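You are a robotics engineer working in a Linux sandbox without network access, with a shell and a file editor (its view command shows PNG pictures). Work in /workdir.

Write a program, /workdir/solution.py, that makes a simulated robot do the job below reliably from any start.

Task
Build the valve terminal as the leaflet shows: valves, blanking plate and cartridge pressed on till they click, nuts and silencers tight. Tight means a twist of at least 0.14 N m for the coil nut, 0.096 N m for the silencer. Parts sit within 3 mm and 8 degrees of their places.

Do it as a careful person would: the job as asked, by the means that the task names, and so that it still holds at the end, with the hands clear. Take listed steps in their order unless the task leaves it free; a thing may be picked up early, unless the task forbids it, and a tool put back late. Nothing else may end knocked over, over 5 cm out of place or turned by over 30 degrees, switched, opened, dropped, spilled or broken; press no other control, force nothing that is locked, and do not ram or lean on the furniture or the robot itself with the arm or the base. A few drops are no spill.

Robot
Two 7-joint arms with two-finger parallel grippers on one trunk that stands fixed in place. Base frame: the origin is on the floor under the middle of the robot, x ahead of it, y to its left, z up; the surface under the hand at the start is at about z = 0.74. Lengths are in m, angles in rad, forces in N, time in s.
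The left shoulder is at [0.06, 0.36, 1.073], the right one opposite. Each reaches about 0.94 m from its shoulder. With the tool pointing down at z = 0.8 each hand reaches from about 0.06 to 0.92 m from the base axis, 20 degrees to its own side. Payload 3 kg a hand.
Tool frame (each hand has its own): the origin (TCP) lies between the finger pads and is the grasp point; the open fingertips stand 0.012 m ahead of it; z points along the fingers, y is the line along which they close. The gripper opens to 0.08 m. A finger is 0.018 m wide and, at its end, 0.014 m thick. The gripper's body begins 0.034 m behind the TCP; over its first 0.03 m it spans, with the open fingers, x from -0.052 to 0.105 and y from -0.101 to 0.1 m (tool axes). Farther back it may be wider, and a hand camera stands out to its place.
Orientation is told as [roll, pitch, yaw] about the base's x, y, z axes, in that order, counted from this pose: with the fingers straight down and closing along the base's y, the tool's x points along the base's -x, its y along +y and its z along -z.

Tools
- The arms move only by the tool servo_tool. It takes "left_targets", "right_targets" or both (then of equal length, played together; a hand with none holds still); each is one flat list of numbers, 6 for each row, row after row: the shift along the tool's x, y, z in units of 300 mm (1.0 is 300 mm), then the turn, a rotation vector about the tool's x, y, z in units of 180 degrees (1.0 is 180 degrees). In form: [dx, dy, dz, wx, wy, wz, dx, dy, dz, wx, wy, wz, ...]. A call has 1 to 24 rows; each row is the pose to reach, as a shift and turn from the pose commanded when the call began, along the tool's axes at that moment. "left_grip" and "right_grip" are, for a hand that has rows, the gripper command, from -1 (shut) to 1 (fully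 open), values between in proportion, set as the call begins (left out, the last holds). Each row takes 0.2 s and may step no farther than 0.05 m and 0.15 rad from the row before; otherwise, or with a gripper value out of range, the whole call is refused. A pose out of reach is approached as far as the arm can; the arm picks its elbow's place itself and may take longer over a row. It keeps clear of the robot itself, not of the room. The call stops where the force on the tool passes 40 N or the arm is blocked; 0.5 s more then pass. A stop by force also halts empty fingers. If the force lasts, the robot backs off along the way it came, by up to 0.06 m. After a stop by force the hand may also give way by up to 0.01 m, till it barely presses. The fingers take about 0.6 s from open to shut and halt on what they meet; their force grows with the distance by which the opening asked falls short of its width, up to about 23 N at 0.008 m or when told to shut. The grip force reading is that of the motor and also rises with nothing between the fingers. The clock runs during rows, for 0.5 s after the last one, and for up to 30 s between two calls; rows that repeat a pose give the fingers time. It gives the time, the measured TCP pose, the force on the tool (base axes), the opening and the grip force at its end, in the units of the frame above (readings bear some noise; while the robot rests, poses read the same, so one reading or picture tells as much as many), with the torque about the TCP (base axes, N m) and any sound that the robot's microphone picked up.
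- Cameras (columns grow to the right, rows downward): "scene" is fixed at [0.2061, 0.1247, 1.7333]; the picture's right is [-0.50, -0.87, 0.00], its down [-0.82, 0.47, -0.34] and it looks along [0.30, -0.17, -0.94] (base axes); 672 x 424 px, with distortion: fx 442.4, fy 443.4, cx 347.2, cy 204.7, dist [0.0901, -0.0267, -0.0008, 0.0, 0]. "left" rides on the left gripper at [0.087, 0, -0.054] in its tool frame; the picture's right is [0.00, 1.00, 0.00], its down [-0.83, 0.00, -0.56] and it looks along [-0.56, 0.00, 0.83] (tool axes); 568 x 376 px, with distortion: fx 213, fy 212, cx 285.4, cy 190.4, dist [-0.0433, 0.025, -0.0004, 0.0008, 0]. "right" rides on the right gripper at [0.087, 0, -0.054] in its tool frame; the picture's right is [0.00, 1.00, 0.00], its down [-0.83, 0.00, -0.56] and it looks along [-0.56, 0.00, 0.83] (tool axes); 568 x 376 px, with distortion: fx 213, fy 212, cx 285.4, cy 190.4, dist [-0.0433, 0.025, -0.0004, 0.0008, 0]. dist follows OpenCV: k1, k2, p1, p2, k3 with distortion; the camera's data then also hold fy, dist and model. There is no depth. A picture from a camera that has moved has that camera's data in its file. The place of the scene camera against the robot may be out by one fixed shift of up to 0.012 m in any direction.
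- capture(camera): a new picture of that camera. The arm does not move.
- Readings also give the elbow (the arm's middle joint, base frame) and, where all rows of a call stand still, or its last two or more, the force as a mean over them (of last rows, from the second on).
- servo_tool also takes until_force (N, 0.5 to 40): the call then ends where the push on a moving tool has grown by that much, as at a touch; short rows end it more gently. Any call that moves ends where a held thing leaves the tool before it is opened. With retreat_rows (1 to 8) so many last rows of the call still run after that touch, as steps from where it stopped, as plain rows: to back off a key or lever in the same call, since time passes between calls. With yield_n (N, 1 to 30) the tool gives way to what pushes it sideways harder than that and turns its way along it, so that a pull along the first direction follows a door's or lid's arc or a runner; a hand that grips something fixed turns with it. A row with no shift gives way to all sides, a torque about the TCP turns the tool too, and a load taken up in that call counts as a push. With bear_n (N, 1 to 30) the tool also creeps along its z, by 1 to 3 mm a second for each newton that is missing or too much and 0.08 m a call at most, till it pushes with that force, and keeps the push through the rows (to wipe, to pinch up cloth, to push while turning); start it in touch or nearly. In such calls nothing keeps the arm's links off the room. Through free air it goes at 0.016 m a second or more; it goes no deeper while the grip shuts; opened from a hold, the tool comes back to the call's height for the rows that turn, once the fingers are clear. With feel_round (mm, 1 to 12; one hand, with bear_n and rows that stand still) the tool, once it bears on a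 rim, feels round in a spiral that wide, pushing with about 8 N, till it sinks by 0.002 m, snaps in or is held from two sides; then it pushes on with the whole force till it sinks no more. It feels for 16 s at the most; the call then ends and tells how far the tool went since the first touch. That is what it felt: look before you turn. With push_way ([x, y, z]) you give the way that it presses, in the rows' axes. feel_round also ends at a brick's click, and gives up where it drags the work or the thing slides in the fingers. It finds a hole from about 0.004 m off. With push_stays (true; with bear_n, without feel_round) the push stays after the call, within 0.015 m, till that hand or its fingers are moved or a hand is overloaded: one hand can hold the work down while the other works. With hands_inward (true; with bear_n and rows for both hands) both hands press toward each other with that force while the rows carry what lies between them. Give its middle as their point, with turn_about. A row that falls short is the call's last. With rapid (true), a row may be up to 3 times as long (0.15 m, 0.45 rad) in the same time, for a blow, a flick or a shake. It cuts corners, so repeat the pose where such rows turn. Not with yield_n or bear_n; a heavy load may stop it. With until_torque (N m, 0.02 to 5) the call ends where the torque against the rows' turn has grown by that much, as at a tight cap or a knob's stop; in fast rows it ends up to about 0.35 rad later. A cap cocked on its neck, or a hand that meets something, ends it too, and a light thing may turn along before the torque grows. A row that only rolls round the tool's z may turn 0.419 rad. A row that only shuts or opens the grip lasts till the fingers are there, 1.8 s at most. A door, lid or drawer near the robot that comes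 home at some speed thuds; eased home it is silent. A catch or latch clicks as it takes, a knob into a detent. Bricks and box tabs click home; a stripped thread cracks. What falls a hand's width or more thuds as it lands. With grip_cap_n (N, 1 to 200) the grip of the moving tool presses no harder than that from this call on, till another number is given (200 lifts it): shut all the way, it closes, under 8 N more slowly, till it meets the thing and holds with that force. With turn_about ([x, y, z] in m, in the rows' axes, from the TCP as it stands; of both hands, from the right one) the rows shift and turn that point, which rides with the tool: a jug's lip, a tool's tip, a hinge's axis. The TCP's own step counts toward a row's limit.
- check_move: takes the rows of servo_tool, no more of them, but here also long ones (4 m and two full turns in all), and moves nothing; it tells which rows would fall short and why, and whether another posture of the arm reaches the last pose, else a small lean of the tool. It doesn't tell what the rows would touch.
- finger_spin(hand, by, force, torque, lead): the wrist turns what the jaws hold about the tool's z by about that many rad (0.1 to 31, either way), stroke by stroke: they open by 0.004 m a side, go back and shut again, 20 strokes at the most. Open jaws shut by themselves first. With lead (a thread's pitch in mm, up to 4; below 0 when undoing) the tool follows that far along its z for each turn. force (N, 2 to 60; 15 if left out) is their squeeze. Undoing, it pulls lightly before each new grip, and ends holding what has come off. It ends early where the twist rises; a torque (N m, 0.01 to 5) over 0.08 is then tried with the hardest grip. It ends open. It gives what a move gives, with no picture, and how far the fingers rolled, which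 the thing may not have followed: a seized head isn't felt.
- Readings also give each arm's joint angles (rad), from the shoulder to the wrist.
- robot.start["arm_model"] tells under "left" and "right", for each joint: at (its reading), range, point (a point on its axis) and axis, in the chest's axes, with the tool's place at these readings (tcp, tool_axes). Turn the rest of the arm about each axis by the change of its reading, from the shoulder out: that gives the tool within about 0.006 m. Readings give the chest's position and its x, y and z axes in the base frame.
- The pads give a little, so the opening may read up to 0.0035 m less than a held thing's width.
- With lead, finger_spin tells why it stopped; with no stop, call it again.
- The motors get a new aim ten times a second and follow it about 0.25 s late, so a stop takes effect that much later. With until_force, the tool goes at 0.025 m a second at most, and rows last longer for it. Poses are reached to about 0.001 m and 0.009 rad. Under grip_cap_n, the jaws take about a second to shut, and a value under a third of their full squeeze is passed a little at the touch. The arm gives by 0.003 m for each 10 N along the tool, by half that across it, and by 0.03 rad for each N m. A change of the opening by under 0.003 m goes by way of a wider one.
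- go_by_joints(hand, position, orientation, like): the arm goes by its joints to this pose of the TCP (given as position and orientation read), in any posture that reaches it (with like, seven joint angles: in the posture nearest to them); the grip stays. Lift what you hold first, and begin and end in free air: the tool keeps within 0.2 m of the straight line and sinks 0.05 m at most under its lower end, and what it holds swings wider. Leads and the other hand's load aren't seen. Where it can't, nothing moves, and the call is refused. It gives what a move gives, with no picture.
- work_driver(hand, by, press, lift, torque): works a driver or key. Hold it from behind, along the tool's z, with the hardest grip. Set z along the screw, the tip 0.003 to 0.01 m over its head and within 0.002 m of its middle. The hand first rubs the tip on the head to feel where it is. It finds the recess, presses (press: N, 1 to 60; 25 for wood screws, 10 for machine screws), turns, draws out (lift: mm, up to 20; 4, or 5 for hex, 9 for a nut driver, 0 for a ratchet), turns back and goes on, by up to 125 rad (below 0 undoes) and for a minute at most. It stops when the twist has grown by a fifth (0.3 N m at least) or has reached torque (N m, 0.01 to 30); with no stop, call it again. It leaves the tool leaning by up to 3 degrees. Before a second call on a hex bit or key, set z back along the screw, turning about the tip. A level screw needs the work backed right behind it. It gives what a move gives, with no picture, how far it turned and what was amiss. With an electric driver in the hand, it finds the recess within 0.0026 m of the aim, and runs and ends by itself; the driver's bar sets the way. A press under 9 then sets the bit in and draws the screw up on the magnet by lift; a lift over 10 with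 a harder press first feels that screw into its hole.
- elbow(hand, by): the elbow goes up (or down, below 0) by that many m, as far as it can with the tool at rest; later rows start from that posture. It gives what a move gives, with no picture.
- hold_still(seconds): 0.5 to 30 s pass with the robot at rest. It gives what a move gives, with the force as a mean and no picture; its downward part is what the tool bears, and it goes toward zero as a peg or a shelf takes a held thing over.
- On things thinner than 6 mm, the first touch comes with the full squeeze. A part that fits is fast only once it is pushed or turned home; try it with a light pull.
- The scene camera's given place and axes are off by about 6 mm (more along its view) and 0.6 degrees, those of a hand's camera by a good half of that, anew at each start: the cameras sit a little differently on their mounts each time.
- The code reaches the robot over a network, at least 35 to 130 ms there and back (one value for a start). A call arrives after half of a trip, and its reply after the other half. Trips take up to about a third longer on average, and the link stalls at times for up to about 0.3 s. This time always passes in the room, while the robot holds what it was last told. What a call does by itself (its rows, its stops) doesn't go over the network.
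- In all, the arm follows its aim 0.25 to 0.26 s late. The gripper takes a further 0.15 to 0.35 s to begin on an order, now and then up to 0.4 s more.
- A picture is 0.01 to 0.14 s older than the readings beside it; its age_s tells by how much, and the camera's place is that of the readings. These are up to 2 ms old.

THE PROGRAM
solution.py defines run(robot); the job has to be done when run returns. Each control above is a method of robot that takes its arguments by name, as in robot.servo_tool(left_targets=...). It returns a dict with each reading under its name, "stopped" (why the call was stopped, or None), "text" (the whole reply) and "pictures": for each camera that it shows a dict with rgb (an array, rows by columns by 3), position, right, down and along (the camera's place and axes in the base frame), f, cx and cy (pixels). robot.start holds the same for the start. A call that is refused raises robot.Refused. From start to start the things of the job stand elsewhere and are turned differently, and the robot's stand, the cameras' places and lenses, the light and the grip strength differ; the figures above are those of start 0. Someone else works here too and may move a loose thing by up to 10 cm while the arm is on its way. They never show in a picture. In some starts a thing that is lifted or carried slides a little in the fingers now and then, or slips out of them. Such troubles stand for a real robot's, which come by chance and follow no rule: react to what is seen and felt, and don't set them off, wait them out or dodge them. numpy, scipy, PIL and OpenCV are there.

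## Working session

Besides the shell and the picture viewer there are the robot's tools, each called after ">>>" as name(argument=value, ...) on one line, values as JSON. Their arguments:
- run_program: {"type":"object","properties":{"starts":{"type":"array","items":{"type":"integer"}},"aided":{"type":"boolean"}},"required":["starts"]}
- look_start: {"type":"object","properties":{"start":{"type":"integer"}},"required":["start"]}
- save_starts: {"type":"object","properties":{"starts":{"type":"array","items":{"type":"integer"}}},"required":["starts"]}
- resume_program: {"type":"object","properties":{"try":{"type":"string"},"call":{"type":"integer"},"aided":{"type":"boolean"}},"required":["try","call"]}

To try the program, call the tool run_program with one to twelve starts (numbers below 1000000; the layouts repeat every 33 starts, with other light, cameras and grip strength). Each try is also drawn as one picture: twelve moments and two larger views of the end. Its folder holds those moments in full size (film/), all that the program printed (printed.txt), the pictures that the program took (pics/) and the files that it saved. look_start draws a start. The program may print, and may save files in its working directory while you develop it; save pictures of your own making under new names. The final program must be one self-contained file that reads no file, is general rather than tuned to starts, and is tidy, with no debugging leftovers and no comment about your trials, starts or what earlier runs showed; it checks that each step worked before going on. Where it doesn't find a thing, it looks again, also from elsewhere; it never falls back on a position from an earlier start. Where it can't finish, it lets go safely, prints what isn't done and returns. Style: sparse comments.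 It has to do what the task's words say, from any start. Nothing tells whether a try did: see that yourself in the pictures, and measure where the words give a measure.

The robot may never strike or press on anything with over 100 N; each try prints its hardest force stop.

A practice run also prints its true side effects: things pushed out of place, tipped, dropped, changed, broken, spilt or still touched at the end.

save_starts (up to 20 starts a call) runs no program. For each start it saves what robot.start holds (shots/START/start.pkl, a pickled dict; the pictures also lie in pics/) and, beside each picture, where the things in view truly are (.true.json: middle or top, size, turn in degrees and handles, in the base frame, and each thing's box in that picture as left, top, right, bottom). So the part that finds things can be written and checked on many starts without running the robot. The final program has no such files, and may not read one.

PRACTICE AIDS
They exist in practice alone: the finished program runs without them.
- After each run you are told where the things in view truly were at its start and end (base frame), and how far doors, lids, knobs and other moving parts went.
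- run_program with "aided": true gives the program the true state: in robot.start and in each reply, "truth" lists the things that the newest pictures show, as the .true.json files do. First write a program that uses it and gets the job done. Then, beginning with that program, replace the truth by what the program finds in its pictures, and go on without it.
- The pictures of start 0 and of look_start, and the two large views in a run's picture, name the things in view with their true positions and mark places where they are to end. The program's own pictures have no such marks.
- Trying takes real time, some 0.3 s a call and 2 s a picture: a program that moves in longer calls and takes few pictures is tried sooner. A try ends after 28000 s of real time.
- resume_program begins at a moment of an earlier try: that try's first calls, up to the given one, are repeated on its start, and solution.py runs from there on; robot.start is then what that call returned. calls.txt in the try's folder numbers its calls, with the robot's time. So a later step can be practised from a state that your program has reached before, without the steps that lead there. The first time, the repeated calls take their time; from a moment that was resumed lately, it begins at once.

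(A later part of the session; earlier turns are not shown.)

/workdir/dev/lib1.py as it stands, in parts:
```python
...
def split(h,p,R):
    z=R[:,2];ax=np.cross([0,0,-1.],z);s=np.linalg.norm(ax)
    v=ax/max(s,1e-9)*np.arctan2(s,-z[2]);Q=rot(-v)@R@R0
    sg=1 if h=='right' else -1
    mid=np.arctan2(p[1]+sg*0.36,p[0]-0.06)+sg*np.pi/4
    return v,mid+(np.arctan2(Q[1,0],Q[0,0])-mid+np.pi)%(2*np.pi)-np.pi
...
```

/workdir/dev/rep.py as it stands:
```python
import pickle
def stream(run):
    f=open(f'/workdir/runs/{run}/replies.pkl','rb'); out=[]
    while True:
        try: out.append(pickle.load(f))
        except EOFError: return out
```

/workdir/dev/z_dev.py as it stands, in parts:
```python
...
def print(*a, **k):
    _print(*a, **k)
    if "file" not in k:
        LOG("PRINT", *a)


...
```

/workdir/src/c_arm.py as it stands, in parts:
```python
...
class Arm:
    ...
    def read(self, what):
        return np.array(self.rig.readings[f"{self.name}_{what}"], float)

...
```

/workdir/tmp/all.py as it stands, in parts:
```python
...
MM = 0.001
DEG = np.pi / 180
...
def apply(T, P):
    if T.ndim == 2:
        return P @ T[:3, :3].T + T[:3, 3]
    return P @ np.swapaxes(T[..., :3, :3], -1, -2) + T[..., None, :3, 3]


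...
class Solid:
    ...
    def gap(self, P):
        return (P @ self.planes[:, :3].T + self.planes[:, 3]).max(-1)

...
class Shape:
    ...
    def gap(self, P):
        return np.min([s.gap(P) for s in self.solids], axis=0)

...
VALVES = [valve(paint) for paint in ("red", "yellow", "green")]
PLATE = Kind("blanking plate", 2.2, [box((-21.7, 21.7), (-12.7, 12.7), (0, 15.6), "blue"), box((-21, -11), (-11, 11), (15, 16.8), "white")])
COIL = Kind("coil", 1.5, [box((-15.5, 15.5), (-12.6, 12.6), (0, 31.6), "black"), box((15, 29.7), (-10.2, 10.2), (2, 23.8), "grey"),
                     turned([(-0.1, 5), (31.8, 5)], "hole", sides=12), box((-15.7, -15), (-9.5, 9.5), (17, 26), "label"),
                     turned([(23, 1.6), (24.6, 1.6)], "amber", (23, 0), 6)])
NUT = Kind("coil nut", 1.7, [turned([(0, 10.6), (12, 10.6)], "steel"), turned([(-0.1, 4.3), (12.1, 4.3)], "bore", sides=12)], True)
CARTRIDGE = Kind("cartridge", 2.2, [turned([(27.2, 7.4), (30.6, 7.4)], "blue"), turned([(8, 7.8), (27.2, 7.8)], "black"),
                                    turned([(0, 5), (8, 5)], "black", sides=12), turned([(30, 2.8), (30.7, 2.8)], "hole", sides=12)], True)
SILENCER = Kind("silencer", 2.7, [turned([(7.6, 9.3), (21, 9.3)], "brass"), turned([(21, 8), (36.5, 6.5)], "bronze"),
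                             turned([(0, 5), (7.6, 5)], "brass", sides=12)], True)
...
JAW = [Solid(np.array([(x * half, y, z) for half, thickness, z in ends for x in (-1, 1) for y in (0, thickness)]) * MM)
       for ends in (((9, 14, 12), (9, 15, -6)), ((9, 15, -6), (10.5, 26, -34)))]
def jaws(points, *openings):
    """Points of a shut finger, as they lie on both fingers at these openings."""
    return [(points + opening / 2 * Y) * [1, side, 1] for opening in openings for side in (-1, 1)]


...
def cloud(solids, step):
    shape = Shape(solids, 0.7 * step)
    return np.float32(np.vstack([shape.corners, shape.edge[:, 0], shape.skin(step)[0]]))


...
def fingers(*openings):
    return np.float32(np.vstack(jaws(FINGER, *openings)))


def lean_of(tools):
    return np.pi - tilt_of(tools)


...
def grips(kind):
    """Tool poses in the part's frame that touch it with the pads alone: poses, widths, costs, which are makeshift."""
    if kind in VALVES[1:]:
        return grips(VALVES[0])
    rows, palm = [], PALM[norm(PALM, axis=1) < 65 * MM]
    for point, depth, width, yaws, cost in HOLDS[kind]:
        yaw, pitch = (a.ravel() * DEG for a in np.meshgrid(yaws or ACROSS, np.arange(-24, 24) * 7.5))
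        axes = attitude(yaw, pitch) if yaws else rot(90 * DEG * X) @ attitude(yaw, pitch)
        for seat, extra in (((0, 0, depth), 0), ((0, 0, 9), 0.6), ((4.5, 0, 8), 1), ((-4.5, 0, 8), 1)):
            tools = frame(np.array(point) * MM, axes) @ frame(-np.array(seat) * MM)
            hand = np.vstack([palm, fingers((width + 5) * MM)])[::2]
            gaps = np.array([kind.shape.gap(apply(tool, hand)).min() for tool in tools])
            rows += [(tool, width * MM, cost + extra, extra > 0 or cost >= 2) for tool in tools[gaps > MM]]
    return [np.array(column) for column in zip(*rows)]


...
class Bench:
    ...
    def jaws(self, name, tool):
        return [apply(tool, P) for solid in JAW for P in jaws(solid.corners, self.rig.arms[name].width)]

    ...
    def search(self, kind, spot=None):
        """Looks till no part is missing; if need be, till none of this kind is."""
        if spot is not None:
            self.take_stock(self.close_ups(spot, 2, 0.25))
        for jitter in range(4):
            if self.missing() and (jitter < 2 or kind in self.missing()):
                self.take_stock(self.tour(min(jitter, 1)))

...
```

>>> run_program(starts=[1035,1023,1025,1030,1034,1040,1048,1024], aided=true)

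```text
start 1035: the program ran to its end; ended at 803 s after 425 calls; force stops 0; side effects: none; picture: runs/030_start1035/film.png
truly, at the start (base frame, m): solenoid coil middle [0.539, 0.076, 0.764], turned -137.0 degrees; solenoid coil middle [0.729, -0.204, 0.764], turned 35.0 degrees; solenoid coil middle [0.647, -0.232, 0.764], turned 171.0 degrees; red valve middle [0.718, 0.264, 0.781], turned 7.0 degrees; yellow valve middle [0.429, 0.126, 0.778], turned 115.0 degrees; green valve middle [0.493, -0.073, 0.781], turned 137.0 degrees; coil nut middle [0.756, -0.025, 0.754], turned -17.0 degrees; coil nut middle [0.446, 0.231, 0.754], turned -134.0 degrees; coil nut middle [0.418, -0.074, 0.746], turned 25.0 degrees; blanking plate middle [0.752, 0.205, 0.756], turned -61.0 degrees; silencer middle [0.564, 0.308, 0.759], turned -112.0 degrees; silencer middle [0.45, -0.132, 0.766], turned -149.0 degrees; supply cartridge middle [0.467, 0.05, 0.763], turned -81.0 degrees; valve manifold middle [0.641, 0.01, 0.77], turned -90.0 degrees; valve kit board middle [0.606, 0.01, 0.748], turned -90.0 degrees; lab shirt middle [0.557, 0.491, 0.79]
truly, at the end (base frame, m): solenoid coil middle [0.677, 0.085, 0.826], turned -90.0 degrees; solenoid coil middle [0.676, -0.014, 0.826], turned -91.0 degrees; solenoid coil middle [0.677, 0.036, 0.826], turned -90.0 degrees; red valve middle [0.663, 0.085, 0.819], turned -91.0 degrees; yellow valve middle [0.663, 0.035, 0.819], turned -89.0 degrees; green valve middle [0.663, -0.015, 0.819], turned -89.0 degrees; coil nut middle [0.557, -0.181, 0.754], turned 172.0 degrees; coil nut middle [0.446, 0.231, 0.754], turned -134.0 degrees; coil nut middle [0.418, -0.074, 0.746], turned 25.0 degrees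; blanking plate middle [0.663, -0.065, 0.795], turned -90.0 degrees; silencer middle [0.564, 0.308, 0.759], turned -112.0 degrees; silencer middle [0.513, 0.104, 0.766], turned -85.0 degrees; supply cartridge middle [0.51, -0.022, 0.763], turned -116.0 degrees; valve kit board middle [0.606, 0.01, 0.748], turned -90.0 degrees; valve manifold middle [0.641, 0.01, 0.77], turned -90.0 degrees; folded lab shirt middle [0.605, -0.444, 0.769], turned -89.0 degrees
silencer 90/90 90/90 0/0
cartridge 90/90 0/0
silencer 90/90 90/90 0/0
cartridge 90/90 90/90 0/0
silencer 90/90 0/0
sim 803 s, cpu 62 s, 425 calls

start 1023: the program ran to its end; ended at 642 s after 365 calls; force stops 0; side effects: none; picture: runs/030_start1023/film.png
truly, at the start (base frame, m): solenoid coil middle [0.425, -0.143, 0.76], turned 59.0 degrees; solenoid coil middle [0.544, -0.06, 0.764], turned -165.0 degrees; solenoid coil middle [0.646, -0.156, 0.764], turned -178.0 degrees; red valve middle [0.451, 0.047, 0.781], turned 138.0 degrees; yellow valve middle [0.486, 0.226, 0.781], turned 150.0 degrees; green valve middle [0.745, 0.002, 0.781], turned -89.0 degrees; coil nut middle [0.452, 0.153, 0.754], turned -134.0 degrees; coil nut middle [0.495, 0.107, 0.754], turned 41.0 degrees; coil nut middle [0.739, 0.13, 0.754], turned -66.0 degrees; blanking plate middle [0.691, 0.297, 0.755], turned -113.0 degrees; silencer middle [0.57, 0.162, 0.766], turned 8.0 degrees; silencer middle [0.77, -0.212, 0.766], turned 6.0 degrees; supply cartridge middle [0.497, -0.099, 0.763], turned 83.0 degrees; lab shirt middle [0.557, 0.491, 0.79]; wash basket middle [0.671, 0.485, 0.77], turned 90.0 degrees; lab shirt middle [0.777, 0.492, 0.79]
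truly, at the end (base frame, m): solenoid coil middle [0.676, -0.015, 0.826], turned -89.0 degrees; solenoid coil middle [0.676, 0.036, 0.826], turned -90.0 degrees; solenoid coil middle [0.675, 0.085, 0.826], turned -90.0 degrees; red valve middle [0.663, 0.085, 0.819], turned -90.0 degrees; yellow valve middle [0.663, 0.035, 0.819], turned -90.0 degrees; green valve middle [0.663, -0.015, 0.819], turned -90.0 degrees; coil nut middle [0.452, 0.153, 0.754], turned -134.0 degrees; coil nut middle [0.495, 0.107, 0.754], turned 41.0 degrees; coil nut middle [0.739, 0.13, 0.754], turned -66.0 degrees; blanking plate middle [0.663, -0.065, 0.795], turned -90.0 degrees; silencer middle [0.507, 0.226, 0.766], turned -31.0 degrees; silencer middle [0.77, -0.212, 0.766], turned 6.0 degrees; supply cartridge middle [0.508, -0.126, 0.763], turned 74.0 degrees; valve kit board middle [0.606, 0.01, 0.748], turned -90.0 degrees; valve manifold middle [0.641, 0.01, 0.77], turned -90.0 degrees; lab shirt middle [0.557, 0.491, 0.79]
silencer 90/90 90/90 0/0
cartridge 90/90 0/0
silencer 90/90 0/0
cartridge 90/90 90/90 0/0
silencer 90/90 0/0
sim 642 s, cpu 51 s, 365 calls

start 1025: the program ran to its end; ended at 825 s after 471 calls; force stops 0; side effects: none; picture: runs/030_start1025/film.png
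truly, at the start (base frame, m): solenoid coil middle [0.449, -0.172, 0.764], turned 166.0 degrees; solenoid coil middle [0.33, -0.098, 0.762], turned -133.0 degrees; solenoid coil middle [0.534, -0.289, 0.764], turned -93.0 degrees; red valve middle [0.412, 0.083, 0.781], turned 98.0 degrees; yellow valve middle [0.38, -0.177, 0.781], turned -134.0 degrees; green valve middle [0.414, 0.024, 0.781], turned 5.0 degrees; coil nut middle [0.353, 0.073, 0.754], turned 142.0 degrees; coil nut middle [0.507, 0.116, 0.754], turned 156.0 degrees; coil nut middle [0.654, -0.164, 0.754], turned 84.0 degrees; blanking plate middle [0.587, 0.177, 0.756], turned 158.0 degrees; silencer middle [0.365, 0.158, 0.766], turned -86.0 degrees; silencer middle [0.654, -0.255, 0.766], turned -70.0 degrees; supply cartridge middle [0.665, -0.106, 0.763], turned -128.0 degrees; valve manifold middle [0.541, -0.09, 0.77], turned -90.0 degrees; valve kit board middle [0.506, -0.09, 0.748], turned -90.0 degrees; lab shirt middle [0.457, 0.391, 0.79]
truly, at the end (base frame, m): solenoid coil middle [0.576, -0.065, 0.826], turned -90.0 degrees; solenoid coil middle [0.576, -0.115, 0.826], turned -91.0 degrees; solenoid coil middle [0.576, -0.015, 0.826], turned -90.0 degrees; red valve middle [0.563, -0.015, 0.819], turned -90.0 degrees; yellow valve middle [0.563, -0.065, 0.819], turned -89.0 degrees; green valve middle [0.563, -0.115, 0.819], turned -90.0 degrees; coil nut middle [0.353, 0.073, 0.754], turned 142.0 degrees; coil nut middle [0.507, 0.116, 0.754], turned 156.0 degrees; coil nut middle [0.654, -0.164, 0.754], turned 84.0 degrees; blanking plate middle [0.563, -0.165, 0.795], turned -91.0 degrees; silencer middle [0.421, 0.084, 0.766], turned -86.0 degrees; silencer middle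 [0.654, -0.255, 0.766], turned -70.0 degrees; supply cartridge middle [0.409, -0.178, 0.763], turned -66.0 degrees; valve kit board middle [0.506, -0.09, 0.748], turned -90.0 degrees; valve manifold middle [0.541, -0.09, 0.77], turned -90.0 degrees; lab shirt middle [0.457, 0.391, 0.79]
silencer 90/90 90/90 ped out of the fingers 90/90 0/0
cartridge 90/90 90/90 0/0
silencer 90/90 0/0
cartridge 90/90 0/0
silencer 90/90 0/0
sim 825 s, cpu 67 s, 471 calls

start 1030: the program ran to its end; ended at 810 s after 456 calls; force stops 0; side effects: none; picture: runs/030_start1030/film.png
truly, at the start (base frame, m): solenoid coil middle [0.591, -0.313, 0.764], turned 137.0 degrees; solenoid coil middle [0.687, -0.097, 0.764], turned -68.0 degrees; solenoid coil middle [0.404, -0.305, 0.764], turned -129.0 degrees; red valve middle [0.403, 0.127, 0.781], turned -18.0 degrees; yellow valve middle [0.347, -0.136, 0.753], turned -3.0 degrees; green valve middle [0.438, -0.133, 0.781], turned 5.0 degrees; coil nut middle [0.504, 0.023, 0.754], turned 100.0 degrees; coil nut middle [0.495, -0.155, 0.754], turned 115.0 degrees; coil nut middle [0.705, 0.078, 0.754], turned 124.0 degrees; blanking plate middle [0.394, -0.206, 0.756], turned -132.0 degrees; silencer middle [0.622, 0.13, 0.766], turned 61.0 degrees; silencer middle [0.531, -0.264, 0.766], turned -52.0 degrees; supply cartridge middle [0.674, -0.318, 0.763], turned -175.0 degrees; valve manifold middle [0.591, -0.09, 0.77], turned -90.0 degrees; valve kit board middle [0.556, -0.09, 0.748], turned -90.0 degrees; folded lab shirt middle [0.555, -0.544, 0.769], turned -89.0 degrees
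truly, at the end (base frame, m): solenoid coil middle [0.626, -0.114, 0.826], turned -90.0 degrees; solenoid coil middle [0.627, -0.015, 0.826], turned -90.0 degrees; solenoid coil middle [0.626, -0.065, 0.826], turned -91.0 degrees; red valve middle [0.613, -0.015, 0.819], turned -89.0 degrees; yellow valve middle [0.613, -0.065, 0.819], turned -90.0 degrees; green valve middle [0.613, -0.115, 0.819], turned -90.0 degrees; coil nut middle [0.504, 0.023, 0.754], turned 100.0 degrees; coil nut middle [0.495, -0.155, 0.754], turned 115.0 degrees; coil nut middle [0.705, 0.078, 0.754], turned 124.0 degrees; blanking plate middle [0.613, -0.165, 0.795], turned -90.0 degrees; silencer middle [0.622, 0.13, 0.766], turned 61.0 degrees; silencer middle [0.46, -0.239, 0.766], turned 14.0 degrees; supply cartridge middle [0.439, -0.11, 0.763], turned 11.0 degrees; valve kit board middle [0.556, -0.09, 0.748], turned -90.0 degrees; valve manifold middle [0.591, -0.09, 0.77], turned -90.0 degrees; folded lab shirt middle [0.555, -0.544, 0.769], turned -89.0 degrees
Mishap: the left hand did not get through.
silencer 90/90 90/90 0/0
cartridge 90/90 90/90 0/0
silencer 90/90 90/90 0/0
cartridge 90/90 90/90 0/0
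silencer 90/90 0/0
sim 810 s, cpu 69 s, 456 calls

start 1034: the program ran to its end; ended at 809 s after 438 calls; force stops 0; side effects: none; picture: runs/030_start1034/film.png
truly, at the start (base frame, m): solenoid coil middle [0.562, -0.255, 0.764], turned 118.0 degrees; solenoid coil middle [0.568, -0.108, 0.764], turned -90.0 degrees; solenoid coil middle [0.808, -0.348, 0.764], turned -35.0 degrees; red valve middle [0.714, 0.077, 0.781], turned -90.0 degrees; yellow valve middle [0.501, -0.153, 0.781], turned -123.0 degrees; green valve middle [0.512, 0.12, 0.781], turned 171.0 degrees; coil nut middle [0.505, -0.003, 0.754], turned -118.0 degrees; coil nut middle [0.462, -0.015, 0.746], turned 124.0 degrees; coil nut middle [0.592, -0.153, 0.754], turned 38.0 degrees; blanking plate middle [0.524, -0.05, 0.756], turned 104.0 degrees; silencer middle [0.806, -0.087, 0.766], turned -143.0 degrees; silencer middle [0.626, -0.355, 0.766], turned 42.0 degrees; supply cartridge middle [0.799, -0.274, 0.763], turned -133.0 degrees; lab shirt middle [0.607, 0.341, 0.79]; wash basket middle [0.721, 0.335, 0.77], turned 90.0 degrees; lab shirt middle [0.827, 0.342, 0.79]
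truly, at the end (base frame, m): solenoid coil middle [0.726, -0.115, 0.826], turned -92.0 degrees; solenoid coil middle [0.726, -0.065, 0.826], turned -90.0 degrees; solenoid coil middle [0.726, -0.164, 0.826], turned -91.0 degrees; red valve middle [0.713, -0.065, 0.819], turned -89.0 degrees; yellow valve middle [0.713, -0.115, 0.819], turned -90.0 degrees; green valve middle [0.713, -0.165, 0.819], turned -89.0 degrees; coil nut middle [0.505, -0.003, 0.754], turned -118.0 degrees; coil nut middle [0.462, -0.015, 0.746], turned 124.0 degrees; coil nut middle [0.592, -0.153, 0.754], turned 38.0 degrees; blanking plate middle [0.713, -0.215, 0.795], turned -90.0 degrees; silencer middle [0.551, -0.265, 0.766], turned -88.0 degrees; silencer middle [0.626, -0.355, 0.766], turned 42.0 degrees; supply cartridge middle [0.531, -0.13, 0.763], turned -79.0 degrees; valve kit board middle [0.656, -0.14, 0.748], turned -90.0 degrees; valve manifold middle [0.691, -0.14, 0.77], turned -90.0 degrees; folded lab shirt middle [0.655, -0.594, 0.769], turned -89.0 degrees
silencer 90/90 0/0
cartridge 90/90 90/90 90/90 0/0
silencer 90/90 90/90 0/0
cartridge 90/90 90/90 90/90 0/0
silencer 90/90 0/0
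sim 809 s, cpu 63 s, 438 calls

start 1040: the program ran to its end; ended at 936 s after 550 calls; force stops 0; side effects: terminal silencer on the floor; picture: runs/030_start1040/film.png
truly, at the start (base frame, m): solenoid coil middle [0.37, -0.165, 0.756], turned -169.0 degrees; solenoid coil middle [0.401, -0.078, 0.764], turned -2.0 degrees; solenoid coil middle [0.458, -0.325, 0.764], turned -142.0 degrees; red valve middle [0.708, 0.01, 0.781], turned 21.0 degrees; yellow valve middle [0.429, 0.098, 0.781], turned -90.0 degrees; green valve middle [0.398, 0.157, 0.781], turned -141.0 degrees; coil nut middle [0.377, 0.055, 0.746], turned -138.0 degrees; coil nut middle [0.449, -0.176, 0.754], turned -60.0 degrees; coil nut middle [0.46, -0.264, 0.754], turned -111.0 degrees; blanking plate middle [0.641, 0.124, 0.756], turned -31.0 degrees; silencer middle [0.707, -0.067, 0.766], turned 133.0 degrees; silencer middle [0.676, -0.282, 0.766], turned -136.0 degrees; supply cartridge middle [0.548, -0.258, 0.763], turned 123.0 degrees; valve manifold middle [0.591, -0.09, 0.77], turned -90.0 degrees; folded lab shirt middle [0.555, -0.544, 0.769], turned -89.0 degrees; valve kit board middle [0.556, -0.09, 0.748], turned -90.0 degrees
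truly, at the end (base frame, m): solenoid coil middle [0.626, -0.065, 0.826], turned -91.0 degrees; solenoid coil middle [0.626, -0.114, 0.826], turned -91.0 degrees; solenoid coil middle [0.626, -0.014, 0.826], turned -90.0 degrees; red valve middle [0.613, -0.015, 0.819], turned -90.0 degrees; yellow valve middle [0.613, -0.065, 0.819], turned -90.0 degrees; green valve middle [0.613, -0.115, 0.819], turned -89.0 degrees; coil nut middle [0.377, 0.055, 0.746], turned -138.0 degrees; coil nut middle [0.449, -0.176, 0.754], turned -60.0 degrees; coil nut middle [0.46, -0.264, 0.754], turned -111.0 degrees; blanking plate middle [0.613, -0.165, 0.795], turned -90.0 degrees; silencer middle [0.676, -0.282, 0.766], turned -136.0 degrees; supply cartridge middle [0.419, -0.073, 0.763], turned 97.0 degrees; valve manifold middle [0.591, -0.09, 0.77], turned -90.0 degrees; valve kit board middle [0.556, -0.09, 0.748], turned -90.0 degrees; valve kit leaflet middle [0.857, -0.092, 0.873], turned -91.0 degrees; folded lab shirt middle [0.555, -0.544, 0.769], turned -89.0 degrees
silencer 90/90 90/90 0/0
cartridge 90/90 0/0
silencer 90/90 90/90 0/0
cartridge 90/90 0/0
silencer 0/0
sim 936 s, cpu 78 s, 550 calls

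start 1048: the program ran to its end; ended at 726 s after 397 calls; force stops 0; side effects: none; picture: runs/030_start1048/film.png
truly, at the start (base frame, m): solenoid coil middle [0.601, -0.169, 0.764], turned -123.0 degrees; solenoid coil middle [0.552, -0.225, 0.764], turned -82.0 degrees; solenoid coil middle [0.57, -0.101, 0.764], turned -57.0 degrees; red valve middle [0.623, 0.167, 0.781], turned -178.0 degrees; yellow valve middle [0.5, 0.212, 0.781], turned 47.0 degrees; green valve middle [0.563, 0.036, 0.781], turned 0.0 degrees; coil nut middle [0.774, 0.246, 0.754], turned 21.0 degrees; coil nut middle [0.613, -0.223, 0.754], turned 24.0 degrees; coil nut middle [0.699, 0.268, 0.754], turned 138.0 degrees; blanking plate middle [0.568, 0.183, 0.756], turned -83.0 degrees; silencer middle [0.783, 0.114, 0.766], turned -95.0 degrees; silencer middle [0.6, -0.029, 0.766], turned 53.0 degrees; supply cartridge middle [0.52, -0.155, 0.763], turned 115.0 degrees; valve manifold middle [0.691, 0.01, 0.77], turned -90.0 degrees; lab shirt middle [0.607, 0.491, 0.79]; valve kit board middle [0.656, 0.01, 0.748], turned -90.0 degrees
truly, at the end (base frame, m): solenoid coil middle [0.725, 0.085, 0.826], turned -90.0 degrees; solenoid coil middle [0.726, -0.015, 0.826], turned -90.0 degrees; solenoid coil middle [0.726, 0.035, 0.826], turned -91.0 degrees; red valve middle [0.713, 0.085, 0.819], turned -90.0 degrees; yellow valve middle [0.713, 0.035, 0.819], turned -91.0 degrees; green valve middle [0.713, -0.015, 0.819], turned -91.0 degrees; coil nut middle [0.774, 0.246, 0.754], turned 21.0 degrees; coil nut middle [0.613, -0.223, 0.754], turned 24.0 degrees; coil nut middle [0.699, 0.268, 0.754], turned 138.0 degrees; blanking plate middle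 [0.713, -0.065, 0.795], turned -90.0 degrees; silencer middle [0.545, 0.111, 0.766], turned 160.0 degrees; silencer middle [0.566, 0.037, 0.766], turned 59.0 degrees; supply cartridge middle [0.56, -0.067, 0.763], turned 93.0 degrees; valve kit board middle [0.656, 0.01, 0.748], turned -90.0 degrees; valve manifold middle [0.691, 0.01, 0.77], turned -90.0 degrees; folded lab shirt middle [0.655, -0.444, 0.769], turned -89.0 degrees
silencer 90/90 0/0
cartridge 90/90 doubt 90/90 0/0
silencer 90/90 90/90 0/0
cartridge 90/90 0/0
silencer 90/90 0/0
sim 726 s, cpu 58 s, 397 calls

start 1024: the program ran to its end; ended at 759 s after 408 calls; force stops 0; side effects: none; picture: runs/030_start1024/film.png
truly, at the start (base frame, m): solenoid coil middle [0.608, -0.061, 0.764], turned -158.0 degrees; solenoid coil middle [0.669, -0.186, 0.764], turned 172.0 degrees; solenoid coil middle [0.53, -0.15, 0.761], turned 129.0 degrees; red valve middle [0.588, 0.277, 0.781], turned 0.0 degrees; yellow valve middle [0.661, 0.232, 0.781], turned -16.0 degrees; green valve middle [0.535, 0.301, 0.777], turned -171.0 degrees; coil nut middle [0.551, -0.014, 0.754], turned -115.0 degrees; coil nut middle [0.748, -0.216, 0.754], turned 54.0 degrees; coil nut middle [0.661, 0.307, 0.746], turned 36.0 degrees; blanking plate middle [0.641, 0.123, 0.756], turned -30.0 degrees; silencer middle [0.566, 0.16, 0.766], turned 170.0 degrees; silencer middle [0.694, -0.24, 0.766], turned -160.0 degrees; supply cartridge middle [0.593, -0.144, 0.763], turned -110.0 degrees; folded lab shirt middle [0.705, -0.444, 0.769], turned -89.0 degrees; folded lab shirt middle [0.722, -0.439, 0.749], turned -91.0 degrees; lab shirt middle [0.657, 0.491, 0.79]
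truly, at the end (base frame, m): solenoid coil middle [0.777, 0.085, 0.826], turned -90.0 degrees; solenoid coil middle [0.777, 0.035, 0.826], turned -90.0 degrees; solenoid coil middle [0.776, -0.014, 0.826], turned -90.0 degrees; red valve middle [0.763, 0.085, 0.819], turned -89.0 degrees; yellow valve middle [0.763, 0.035, 0.819], turned -89.0 degrees; green valve middle [0.763, -0.015, 0.819], turned -90.0 degrees; coil nut middle [0.551, -0.014, 0.754], turned -115.0 degrees; coil nut middle [0.748, -0.216, 0.754], turned 54.0 degrees; coil nut middle [0.661, 0.307, 0.746], turned 36.0 degrees; blanking plate middle [0.763, -0.065, 0.795], turned -90.0 degrees; silencer middle [0.611, 0.085, 0.766], turned -180.0 degrees; silencer middle [0.694, -0.24, 0.766], turned -160.0 degrees; supply cartridge middle [0.598, 0.21, 0.763], turned -8.0 degrees; valve kit board middle [0.706, 0.01, 0.748], turned -90.0 degrees; valve manifold middle [0.741, 0.01, 0.77], turned -90.0 degrees; folded lab shirt middle [0.705, -0.444, 0.769], turned -89.0 degrees
silencer 90/90 0/0
cartridge 90/90 90/90 0/0
silencer 90/90 0/0
cartridge 90/90 0/0
silencer 90/90 90/90 0/0
sim 759 s, cpu 63 s, 408 calls
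```

```bash
cd /workdir; grep -E "STATE|plan|grip|down|doubt|MISHAP|PRINT|heard" runs/030_start1040/log.txt | tail -14 | cut -c1-170; grep -n astray -B4 runs/030_start1030/log.txt | cut -c1-200; python3 tmp/k.py 030 | cut -c1-4,9-14,46-58,76-170
```

```text
 326  602.2 grip 15.60 15.10 28.00 [0.2  0.22 0.27]
 329  609.0 down 0.57
 339  625.2 STATE cartridge [-125.73  175.63    7.53] [ 0.06  1.   -0.  ] true-believed [-0.3 -0.7  1. ] yaw 267/128 tilt 90/90
 339  625.2 plan cartridge 1.08 left 7.78 pitch 67.50 grip [-9.11  0.   23.9 ] 15.60 goal tilt 8.00 [-168.48   17.99    0.69]
 344  637.0 grip 15.60 15.20 27.90 [ 0.1  -0.32 -0.08]
 348  644.9 down -7.85
 357  655.4 STATE cartridge [-171.94   16.86   28.9 ] [-0.  0.  1.] true-believed [-0.1 -0.4  0.4] yaw 187/167 tilt 0/0
 357  655.4 PRINT cartridge 90/90 0/0
 364  674.4 grip 14.60 0.00 20.40 [ 0.14 -0.14  0.32]
 365  675.5 heard: thud
 366  676.5 heard: thud
 550  935.6 STATE silencer [  85.12 -192.19   14.3 ] [-0.  0.  1.] true-believed [-0.5 -0.7  1.2] yaw -46/109 tilt 0/0
 550  935.6 PRINT silencer 0/0
 550  935.6 PRINT sim 936 s, cpu 78 s, 550 calls
19-  54  104.1 grip 9.00 8.20 33.90 [0.19 0.07 0.05]
20-  57  110.4 load yellow valve 0.55 1.21 [ -0.12   0.17  -0.45  -0.07  -0.69 -16.32] true-believed [ 0.  -0.5 -0.3] yaw 0/-1 tilt 8/8
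21-  58  113.7 down 0.34
22-  60  116.0 plan yellow valve None 0 left 0.58 [-135.34  172.15   11.81] 0.00 0.00 [22. 25. 38.]
23:  63  120.7 astray 70.13 [ 0.31  0.53  0.18  1.93 -2.88 -0.56  1.19] [0.46 0.09 0.85] time_s: 120.7
--
30-left_joint angles: [0.307, 0.532, 0.176, 1.927, -2.876, -0.565, 1.194]
31-left_elbow: [0.2735, 0
32-  63  120.7 PRINT Mishap: the left hand did not get through.
33-  64  121.9 plan yellow valve None 0 left 0.58 [-135.34  172.15   11.81] 0.00 0.00 [22. 25. 38.]
34:  66  123.5 astray 664.81 [ 0.31  0.5   0.17  1.94 -2.86 -0.57  1.21] [0.46 0.09 0.87] time_s: 123.5
1023 sile -3.00 F [-0.30.1 8 | 9 [  4.1  -0.2 -16.5] | 9 [  1.4   0.6 -16.5] | 0 [ -1.7  -0.1 -17.5]
1023 cart n 0.16 F [-1. 0.1 8 | 9 [  5.8  -0.6 -14.8] | 9 [  3.8   0.4 -14.8] | 0 [  0.8  -0.5 -15.8]
1023 sile -1.12 F [ 0.30.3 8 | 9 [  3.5   0.1 -16.3] | 8 [  1.8   1.1 -16.3] | 0 [ -1.3   1.8 -17.3]
1023 cart -11.20 F [-0. 0.0 9 | 9 [  5.4   0.1 -13.9] | 8 [  3.6  -0.9 -13.9] | 0 [  0.9  -0.2 -14.9]
1023 sile -0.67 F [-0.91.0 8 | 8 [  4.7  -0.3 -17. ] | 8 [  1.7   0.7 -17. ] | 0 [ -0.3  -0.3 -18. ]
1024 sile -1.14 F [-0.20.2 9 | 9 [  3.6   0.5 -18.2] | 10 [ -0.4   0.5 -18.2] | 0 [ -3.4   0.5 -19.2]
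1024 cart 0.09 F [ 0.2 .0 8 | 8 [  5.6   0.3 -14.3] | 8 [  5.1  -0.5 -14.3] | 0 [  2.9  -0.4 -15.3]
1024 sile -2.10 F [-0. 0.3 9 | 9 [  4.4  -0.2 -16.4] | 9 [  2.2  -0.4 -16.4] | 0 [ -0.4  -1.9 -17.4]
1024 cart 0.36 F [1.  08 | 8 [ 5.  -0.  -9.8] | 8 [ 4.  -0.  -9.8] | 0 [  2.   -0.  -10.8]
1024 sile -5.72 F [0.2  8 | 9 [  2.6   0.1 -18.1] | 9 [ -1.    0.3 -18.1] | 0 [ -3.7   1.1 -18.1]
1025 sile -1.47 F [-0.10.9 9 | 8 [  3.5  -0.2 -18.5] | 6 [  1.2  -0.3 -18.5] | 0 [ -1.   -0.5 -19.5]
1025 cart -0.98 F [-1.1-0.3 8 | 8 [  6.6  -0.6 -12.8] | 8 [  4.6  -0.6 -12.8] | 0 [  2.6  -0.6 -13.8]
1025 sile -7.25 F [ 0. 0.3 9 | 9 [  3.5  -0.2 -17.7] | 6 [  0.4   0.5 -17.7] | 0 [ -1.8   0.6 -18.7]
1025 cart n -0.87 F [ 0d -0.0 8 | 9 [  5.9  -0.5 -14.8] | 8 [  2.8  -1.2 -14.8] | 0 [  0.5  -1.3 -15.8]
1025 sile -0.19 F [-0.60.5 8 | 9 [  2.9   0.2 -16.3] | 8 [  0.7   0.  -16.3] | 0 [ -2.1   0.8 -17.3]
1030 sile -0.43 F [-1. 0.2 9 | 9 [  2.8  -0.2 -18.1] | 9 [  0.5  -0.1 -18.1] | 0 [ -3.1  -0.3 -19.1]
1030 cart 1.56 F [-0.4 .2 9 | 9 [  5.1  -0.1 -15.2] | 8 [  3.8  -0.5 -15.2] | 0 [  1.5  -0.3 -16.2]
1030 sile -2.08 F [ 0.20.3 9 | 11 [  3.    0.1 -18.5] | 10 [  2.1   0.6 -18.5] | 0 [ -1.9   1.8 -19.5]
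1030 cart 1.32 F [ 0.3 .0 8 | 8 [ 7.1 -0.2 -9.3] | 8 [ 7.1 -0.2 -9.3] | 0 [  4.1  -0.2 -10.3]
1030 sile -6.72 F [ 0.40.1 8 | 10 [  2.8  -0.4 -17.3] | 8 [ -1.2   0.6 -17.3] | 0 [ -4.2   0.6 -18.3]
1034 sile -1.07 F [-0.10.1 8 | 9 [  3.9  -0.3 -17.5] | 8 [  0.8   0.4 -17.5] | 0 [ -1.4   0.5 -18.5]
1034 cart 1.58 F [-0.1 .2 8 | 9 [  6.5  -0.2 -13.9] | 8 [  4.5   0.8 -13.9] | 0 [  2.5   0.8 -14.9]
1034 sile -0.41 F [ 1.10.3 8 | 9 [  3.3  -0.1 -16.8] | 8 [  1.   -0.  -16.8] | 0 [ -2.1   0.6 -17.8]
1034 cart 2.21 F [-0.8 0.4 8 | 8 [  8.6   0.2 -10.5] | 8 [  7.6   0.2 -10.5] | 0 [  4.6   0.2 -11.5]
1034 sile -0.44 F [ 0. 0.4 8 | 10 [  4.   -0.6 -17.5] | 10 [  0.9   0.  -17.5] | 1 [ -2.3  -1.6 -17.5]
1035 sile -3.15 F [-0.30.4 9 | 9 [  2.4   0.1 -18.2] | 6 [  1.    0.5 -18.2] | 0 [ -0.7  -0.5 -19.2]
1035 cart -6.85 F [ 0.70.2 8 | 8 [  4.7   0.  -13.7] | 8 [  3.8  -0.5 -13.7] | 0 [  1.6  -0.6 -14.7]
1035 sile -2.49 F [ 0.70.6 8 | 9 [  4.6  -0.2 -16.7] | 3 [  1.    0.  -16.7] | 0 [  1.    0.  -17.7]
1035 cart -3.89 F [-0.30.3 8 | 8 [  5.3  -0.6 -14.6] | 8 [  4.9   0.7 -14.6] | 0 [  2.7   0.9 -15.6]
1035 sile -5.70 F [0.3  9 | 10 [  2.6   0.9 -17.8] | 8 [ -0.5   0.3 -17.8] | 0 [ -2.4   1.5 -18.8]
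1040 sile -1.42 F [-0.20.3 8 | 9 [  4.1  -0.2 -18.1] | 6 [  2.7  -0.5 -18.1] | 0 [  1.    0.5 -19.1]
1040 cart -3.16 F [-0.20.1 8 | 8 [ 5.9 -0.4 -9.8] | 8 [ 4.9 -0.4 -9.8] | 0 [  2.9  -0.4 -10.8]
1040 sile -6.20 F [0.3  9 | 10 [  3.8  -0.2 -17.7] | 9 [  1.6  -0.  -17.7] | 0 [ -1.1  -0.7 -18.7]
1040 cart -7.85 F [ 0.30.6 8 | 8 [  6.1  -0.  -10.4] | 8 [  3.9   0.1 -10.4] | 0 [  1.6   0.2 -11.4]
1048 sile -2.04 F [0.6  9 | 8 [  3.5   0.3 -17.7] | 4 [  2.1  -0.1 -17.7] | 0 [ -0.1   0.  -18.7]
1048 cart -4.42 F [-0.60.3 8 | 8 [  6.   -0.  -13.9] | 8 [  5.1  -0.5 -13.9] | 0 [  2.9  -0.6 -14.9]
1048 sile -2.32 F [-0.90.0 9 | 9 [  3.6  -0.8 -17.4] | 8 [ -0.4   0.3 -17.4] | 0 [ -3.1  -0.4 -17.4]
1048 cart n 0.45 F [ 0. -0.1 7 | 8 [  6.2  -0.4 -15.7] | 7 [  2.6  -0.2 -15.7] | 0 [  0.3  -0.4 -16.7]
1048 sile -3.97 F [0.8  8 | 8 [  3.6  -0.7 -16.3] | 5 [  2.3  -0.3 -16.3] | 0 [  0.5  -1.3 -17.3]
```

```bash
cd /workdir; cat > tmp/tr2.py <<'E'
import sys, numpy as np
np.set_printoptions(precision=3, suppress=True, linewidth=220)
exec(open('dev/rep.py').read())
S=stream(sys.argv[1]); a,b=int(sys.argv[2]),int(sys.argv[3]); last=None
for n in range(a,b):
    name,k,r=S[n]
    if isinstance(r,str): continue
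    h='left' if 'left_targets' in k or k.get('hand')=='left' or k.get('camera')=='left' else 'right'
    t=[(t['centre'],t['tilt']) for t in r.get('truth') or [] if t['name']==sys.argv[4]]
    print(n,name[:5],h[0],r.get(h+'_position'),r.get(h+'_orientation'),r.get(h+'_width'),t if t!=last else '', (r['stopped'] or '')[:60]); last=t
E
python3 tmp/tr2.py 030_start1040 340 368 silencer; grep -E "STATE sil" runs/030_start1040/log.txt | tail -2
```

```text
340 servo l [0.4648, 0.0801, 0.8381] [-0.005, -0.394, -1.63] 0.0245 [([0.462, -0.043, 0.766], 0), ([0.676, -0.282, 0.766], 0)] 
341 captu l None None None  
342 servo l [0.4641, 0.0811, 0.7899] [-0.005, -0.394, -1.63] 0.0245  
343 servo l [0.4652, 0.0808, 0.7635] [-0.003, -0.386, -1.632] 0.0245  
344 servo l [0.4653, 0.0809, 0.7636] [0.004, -0.386, -1.633] 0.0152  
345 servo l [0.4168, -0.0738, 0.784] [-0.007, 1.042, -2.628] 0.0151  
346 servo l [0.4168, -0.0739, 0.783] [-0.007, 1.04, -2.627] 0.0151  
347 captu l None None None  
348 servo l [0.4177, -0.074, 0.7744] [-0.007, 1.04, -2.627] 0.0151  stopped in row 3 (left hand): the force on the tool changed 
349 servo l [0.4162, -0.0747, 0.7745] [-0.005, 1.044, -2.625] 0.0151  
350 servo l [0.4156, -0.0752, 0.7729] [-0.005, 1.044, -2.625] 0.024  
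351 servo l [0.4163, -0.0753, 0.8605] [-0.005, 1.042, -2.625] 0.024  
352 servo l [0.3928, -0.038, 0.9519] [0.007, -0.256, -0.881] 0.0798  
353 captu l None None None  
354 servo l [0.4537, -0.0649, 0.9547] [-0.003, 0.18, 0.211] 0.0798  
355 captu l None None None  
356 servo l [0.3804, -0.0917, 0.9507] [0.009, -0.263, 0.44] 0.0798  
357 captu l None None None  
358 servo l [0.6387, 0.3927, 1.1465] [-0.002, 0.0, 0.003] 0.0798  
359 go_by l [0.6392, 0.3903, 1.1472] [0.002, -0.004, 0.002] 0.0798  
360 servo r [0.4623, -0.0461, 0.8463] [0.0, -0.523, 1.843] 0.0243  
361 captu r None None None  
362 servo r [0.4625, -0.0463, 0.8078] [0.0, -0.523, 1.843] 0.0243  
363 servo r [0.4622, -0.0467, 0.7818] [-0.005, -0.531, 1.845] 0.0243  
364 servo r [0.4621, -0.0466, 0.7818] [0.0, -0.532, 1.849] 0.0 [([0.414, 0.069, 0.758], 90), ([0.676, -0.282, 0.766], 0)] 
365 servo r [0.4622, -0.0466, 0.7818] [0.0, -0.532, 1.849] 0.024 [([0.426, -0.046, 0.029], 36), ([0.676, -0.282, 0.766], 0)] 
366 servo r [0.4622, -0.0466, 0.7818] [0.0, -0.532, 1.849] 0.0328 [([0.531, -0.131, 0.01], 93), ([0.676, -0.282, 0.766], 0)] 
367 servo r [0.4622, -0.0475, 0.8467] [0.0, -0.532, 1.849] 0.0328 [([0.528, -0.128, 0.01], 90), ([0.676, -0.282, 0.766], 0)] 
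 319  583.8 STATE silencer [-129.46   46.69   14.3 ] [ 0. -0.  1.] true-believed [ 0.4 -0.2  0.5] yaw 132/-89 tilt 0/0
 550  935.6 STATE silencer [  85.12 -192.19   14.3 ] [-0.  0.  1.] true-believed [-0.5 -0.7  1.2] yaw -46/109 tilt 0/0
```

```bash
cd /workdir; grep -h " plan " runs/023_*/log.txt | python3 -c "
import sys,re,collections
C=collections.Counter()
for l in sys.stdin:
    m=re.search(r'plan (.*?) (None|[\d.]+) \d (left|right) [\d.]+ \[.*?\] ([\d.]+) ([\d.]+)',l)
    C[(m[1].split()[-1],'fit' if m[2]=='None' else 'rest', 'lying' if float(m[4])>45 else 'up',m[5])]+=1
for k in sorted(C): print(k,C[k])
"
cat src/*.py > tmp/all.py; cat > tmp/g.py <<'E'
exec(open('tmp/all.py').read())
np.set_printoptions(precision=1,suppress=True,linewidth=200)
F=cloud(JAW,2*MM)
for kind in (VALVES[0],PLATE,COIL,NUT,CARTRIDGE,SILENCER):
    poses,widths,costs,mk=grips(kind)
    pen=np.array([-kind.shape.gap(apply(T,np.vstack(jaws(F+1.5*MM*Z,w)))).min()*1000 for T,w in zip(poses,widths)])
    for w in np.unique(widths):
        s=widths==w
        bad=s&(pen>0.75)
        print(kind.name,round(w*1000,1),s.sum(),'bad',bad.sum(),'median pen %.2f'%np.median(pen[s]), sorted(set((round(l),round(float(c),1),round(float(p),0)) for l,c,p in zip(lean_of(poses[bad])/DEG,costs[bad],pen[bad])))[:40])
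E
python3 tmp/g.py
```

```text
red valve 9.0 5842 bad 15 median pen 0.01 [(30, 0.0, 1.0), (38, 0.0, 1.0), (105, 0.0, 1.0), (105, 1.4, 1.0), (112, 0.0, 2.0), (112, 1.0, 1.0), (128, 0.6, 1.0), (135, 1.0, 1.0)]
blanking plate 15.6 384 bad 142 median pen 0.67 [(90, 2.0, 1.0), (90, 2.6, 1.0), (90, 3.0, 1.0)]
blanking plate 25.4 384 bad 0 median pen 0.00 []
blanking plate 32.5 252 bad 188 median pen 1.57 [(22, 3.0, 1.0), (22, 3.6, 1.0), (22, 4.0, 2.0), (30, 3.0, 1.0), (30, 3.6, 1.0), (30, 4.0, 2.0), (38, 3.0, 2.0), (38, 3.6, 2.0), (38, 4.0, 2.0), (45, 3.0, 2.0), (45, 3.6, 2.0), (45, 4.0, 1.0), (45, 4.0, 2.0), (52, 3.0, 2.0), (52, 3.6, 2.0), (52, 4.0, 1.0), (60, 3.0, 2.0), (60, 4.0, 2.0), (68, 3.0, 2.0), (68, 4.0, 2.0), (75, 3.0, 2.0), (75, 4.0, 2.0), (82, 3.0, 2.0), (90, 3.0, 2.0), (98, 3.0, 2.0), (105, 3.0, 2.0), (105, 4.0, 2.0), (112, 3.0, 2.0), (112, 4.0, 2.0), (120, 3.0, 2.0), (120, 4.0, 2.0), (128, 3.0, 2.0), (128, 3.6, 2.0), (128, 4.0, 2.0), (135, 3.0, 2.0), (135, 3.6, 2.0), (135, 4.0, 2.0), (142, 3.0, 2.0), (142, 3.6, 2.0), (142, 4.0, 2.0)]
blanking plate 43.4 384 bad 0 median pen 0.00 []
coil 25.2 1152 bad 0 median pen 0.00 []
coil 31.6 384 bad 0 median pen 0.20 []
coil 32.3 614 bad 46 median pen 0.47 [(60, 4.0, 2.0), (68, 3.6, 1.0), (68, 4.0, 2.0), (75, 3.0, 2.0), (75, 3.6, 2.0), (75, 4.0, 2.0), (82, 3.6, 2.0), (82, 4.0, 2.0), (90, 3.6, 2.0), (90, 4.0, 2.0), (112, 3.0, 2.0), (112, 3.6, 2.0), (120, 3.6, 2.0), (120, 4.0, 2.0), (128, 3.6, 2.0), (142, 3.6, 2.0), (142, 4.0, 2.0), (150, 3.0, 2.0), (158, 3.0, 1.0), (158, 3.6, 1.0), (165, 4.0, 1.0)]
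coil 45.2 384 bad 0 median pen 0.10 []
coil nut 12.0 384 bad 0 median pen 0.10 []
coil nut 21.2 9216 bad 0 median pen 0.03 []
cartridge 15.6 9216 bad 0 median pen 0.02 []
cartridge 30.6 384 bad 0 median pen 0.10 []
silencer 14.6 1528 bad 136 median pen 0.48 [(30, 0.0, 1.0), (37, 0.6, 1.0), (38, 0.6, 1.0), (45, 0.6, 1.0)]
silencer 18.6 4608 bad 0 median pen 0.03 []
silencer 36.5 384 bad 0 median pen 0.05 []Traceback (most recent call last):
  File "<string>", line 6, in <module>
    C[(m[1].split()[-1],'fit' if m[2]=='None' else 'rest', 'lying' if float(m[4])>45 else 'up',m[5])]+=1
       ~^^^
TypeError: 'NoneType' object is not subscriptable
```

```bash
cd /workdir; grep -h " plan " runs/023_*/log.txt | python3 -c "
import sys,re,collections
C=collections.Counter()
for l in sys.stdin:
    m=re.search(r'plan (.*?) (None|[-\d.]+) \d (left|right) [-\d.]+ \[.*?\] ([\d.]+) ([\d.]+)',l)
    C[(m[1].split()[-1],'fit' if m[2]=='None' else 'rest', 'lying' if float(m[4])>45 else 'up',m[5])]+=1
print('; '.join('%s %d'%(' '.join(k),C[k]) for k in sorted(C)))
"
cat > tmp/g.py <<'E'
import collections,time
s=open('tmp/all.py').read()
for variant in (0,1):
    if variant:
        a="""            hand = np.vstack([palm, fingers((width + 5) * MM)])[::2]
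"""
        assert a in s
        s=s.replace(a,"""            hand = np.vstack([palm[::2], fingers((width + (3.5 if kind.round else 5)) * MM) + 1.5 * MM * Z * kind.round])
""")
    exec(s); t=time.time()
    for kind in (VALVES[0],PLATE,COIL,NUT,CARTRIDGE,SILENCER):
        poses,widths,costs,mk=grips(kind)
        print(kind.name,[(round(float(w)*1000,1),int((widths==w).sum())) for w in np.unique(widths)])
    print(time.time()-t)
    k=widths<0.015
    print(sorted(collections.Counter((round(float(c),1),round(l+.01)) for l,c in zip(lean_of(poses[k])/DEG,costs[k])).items()))
E
python3 tmp/g.py
```

```text
cartridge fit up 0.00 1; cartridge fit up 7.50 11; cartridge rest up 0.00 2; coil fit up 0.00 27; coil fit up 15.00 1; coil fit up 7.50 8; coil rest lying 45.00 1; coil rest lying 75.00 1; coil rest up 0.00 4; coil rest up 15.00 2; coil rest up 7.50 4; nut fit up 0.00 33; nut fit up 15.00 2; nut fit up 7.50 2; nut rest up 0.00 2; nut rest up 22.50 2; nut rest up 7.50 2; plate fit up 7.50 13; plate rest up 0.00 1; plate rest up 15.00 2; plate rest up 37.50 1; plate rest up 45.00 1; plate rest up 7.50 6; silencer fit up 0.00 23; silencer fit up 22.50 1; silencer rest up 0.00 1; silencer rest up 30.00 1; silencer rest up 7.50 1; valve fit up 0.00 35; valve fit up 7.50 1; valve rest up 22.50 2; valve rest up 37.50 1; valve rest up 60.00 1; valve rest up 7.50 4
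red valve [(9.0, 5842)]
blanking plate [(15.6, 384), (25.4, 384), (32.5, 252), (43.4, 384)]
coil [(25.2, 1152), (31.6, 384), (32.3, 614), (45.2, 384)]
coil nut [(12.0, 384), (21.2, 9216)]
cartridge [(15.6, 9216), (30.6, 384)]
silencer [(14.6, 1528), (18.6, 4608), (36.5, 384)]
3.310682535171509
[((0.0, 0), 24), ((0.0, 8), 48), ((0.0, 15), 48), ((0.0, 23), 48), ((0.0, 30), 40), ((0.6, 0), 24), ((0.6, 8), 48), ((0.6, 15), 48), ((0.6, 23), 48), ((0.6, 30), 48), ((0.6, 38), 48), ((0.6, 45), 48), ((1.0, 0), 48), ((1.0, 8), 96), ((1.0, 15), 96), ((1.0, 23), 96), ((1.0, 30), 96), ((1.0, 38), 48), ((1.0, 45), 48), ((1.0, 53), 48), ((1.0, 60), 48), ((1.0, 68), 48), ((1.0, 75), 48), ((1.0, 83), 48), ((1.0, 90), 48), ((1.0, 98), 48), ((1.0, 105), 48), ((1.0, 113), 48), ((1.0, 120), 48)]
red valve [(9.0, 5761)]
blanking plate [(15.6, 384), (25.4, 384), (32.5, 112), (43.4, 384)]
coil [(25.2, 1152), (31.6, 384), (32.3, 576), (45.2, 384)]
coil nut [(12.0, 384), (21.2, 9216)]
cartridge [(15.6, 9216), (30.6, 384)]
silencer [(14.6, 1008), (18.6, 4608), (36.5, 384)]
5.080295562744141
[((0.0, 0), 24), ((0.0, 8), 48), ((0.6, 0), 24), ((0.6, 8), 48), ((0.6, 15), 48), ((0.6, 23), 48), ((1.0, 0), 48), ((1.0, 8), 96), ((1.0, 15), 96), ((1.0, 23), 48), ((1.0, 53), 48), ((1.0, 60), 48), ((1.0, 68), 48), ((1.0, 75), 48), ((1.0, 83), 48), ((1.0, 90), 48), ((1.0, 98), 48), ((1.0, 105), 48), ((1.0, 113), 48), ((1.0, 120), 48)]
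```

```bash
cd /workdir; cat > tmp/g.py <<'E'
import collections,time
exec(open('tmp/all.py').read())
kind=SILENCER
poses,widths,costs,mk=grips(kind)
k=widths<0.015
F=cloud(JAW,1.0*MM); F=F[(F[:,1]<0.5*MM)&(F[:,2]>-10*MM)]
D=collections.defaultdict(list)
for T,c in zip(poses[k][::3],costs[k][::3]):
    P=apply(T,np.vstack(jaws(F,14.6*MM)))
    D[(round(float(c),1),round(lean_of(T)/DEG+.01),round(float(P[:,2].min())*1000,1))].append([-kind.shape.solids[0].gap(P-d*MM*Z).min()*1000 for d in (0,1.5)]+[max(np.sqrt(np.clip(9.3**2-((P[:,:2]**2).sum(1)*1e6-7.3**2),0,None))[P[:,2]<22.5*MM],default=0)])
for key in sorted(D): print(key,np.round(np.max(D[key],0),1))
E
python3 tmp/g.py
```

```text
Traceback (most recent call last):
  File "/workdir/tmp/g.py", line 6, in <module>
    F=cloud(JAW,1.0*MM); F=F[(F[:,1]<0.5*MM)&(F[:,2]>-10*MM)]
  File "<string>", line 918, in cloud
  File "<string>", line 151, in skin
cv2.error: OpenCV(4.12.0) /io/opencv/modules/core/src/kmeans.cpp:243: error: (-2:Unspecified error) in function 'double cv::kmeans(cv::InputArray, int, cv::InputOutputArray, cv::TermCriteria, int, int, cv::OutputArray)'
> There can't be more clusters than elements (expected: 'N >= K'), where
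>     'N' is 2739
> must be greater than or equal to
>     'K' is 2829
```

```bash
cd /workdir; sed -i 's/^F=cloud.*/F=np.array([(x,0,z) for x in np.arange(-9,9.1,.5) for z in np.arange(-10,12.1,.5)])*MM/' tmp/g.py; python3 tmp/g.py
```

```text
(0.0, 0, 24.0) [-3.  -1.5  0. ]
(0.0, 8, 22.9) [-1.9 -0.6  0. ]
(0.0, 15, 21.8) [-1.   0.1  7.9]
(0.0, 23, 20.9) [-0.1  0.7  8.9]
(0.0, 30, 20.2) [0.6 1.2 9.2]
(0.6, 0, 26.0) [-5.  -3.5  0. ]
(0.6, 8, 24.9) [-3.9 -2.4  0. ]
(0.6, 15, 23.8) [-2.8 -1.4  0. ]
(0.6, 23, 22.8) [-1.8 -0.5  0. ]
(0.6, 30, 21.9) [-0.9  0.1  7.6]
(0.6, 38, 21.1) [-0.1  0.8  8.5]
(0.6, 45, 20.5) [0.5 1.2 9. ]
(1.0, 0, 25.0) [-4.  -2.5  0. ]
(1.0, 8, 23.3) [-2.7 -1.4  0. ]
(1.0, 8, 24.4) [-3.4 -1.9  0. ]
(1.0, 15, 21.6) [-1.7 -0.6  1.9]
(1.0, 15, 24.0) [-3.  -1.5  0. ]
(1.0, 23, 20.1) [-0.9  0.1  7.6]
(1.0, 23, 23.6) [-2.6 -1.1  0. ]
(1.0, 30, 18.8) [-0.   0.7  8.6]
(1.0, 30, 23.3) [-2.3 -0.8  0. ]
(1.0, 38, 23.1) [-2.1 -0.6  0. ]
(1.0, 45, 23.0) [-2.  -0.5  0. ]
(1.0, 53, 23.0) [-2.  -0.5  0. ]
(1.0, 60, 23.1) [-2.1 -0.6  0. ]
(1.0, 68, 23.3) [-2.3 -0.8  0. ]
(1.0, 75, 23.6) [-2.6 -1.1  0. ]
(1.0, 83, 24.0) [-3.  -1.5  0. ]
(1.0, 90, 24.5) [-3.5 -2.   0. ]
(1.0, 98, 22.2) [-2.3 -1.   0. ]
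(1.0, 105, 20.0) [-1.3 -0.2  6.1]
(1.0, 113, 18.0) [-0.5  0.4  8.3]
(1.0, 120, 16.1) [0.2 0.9 9. ]
```

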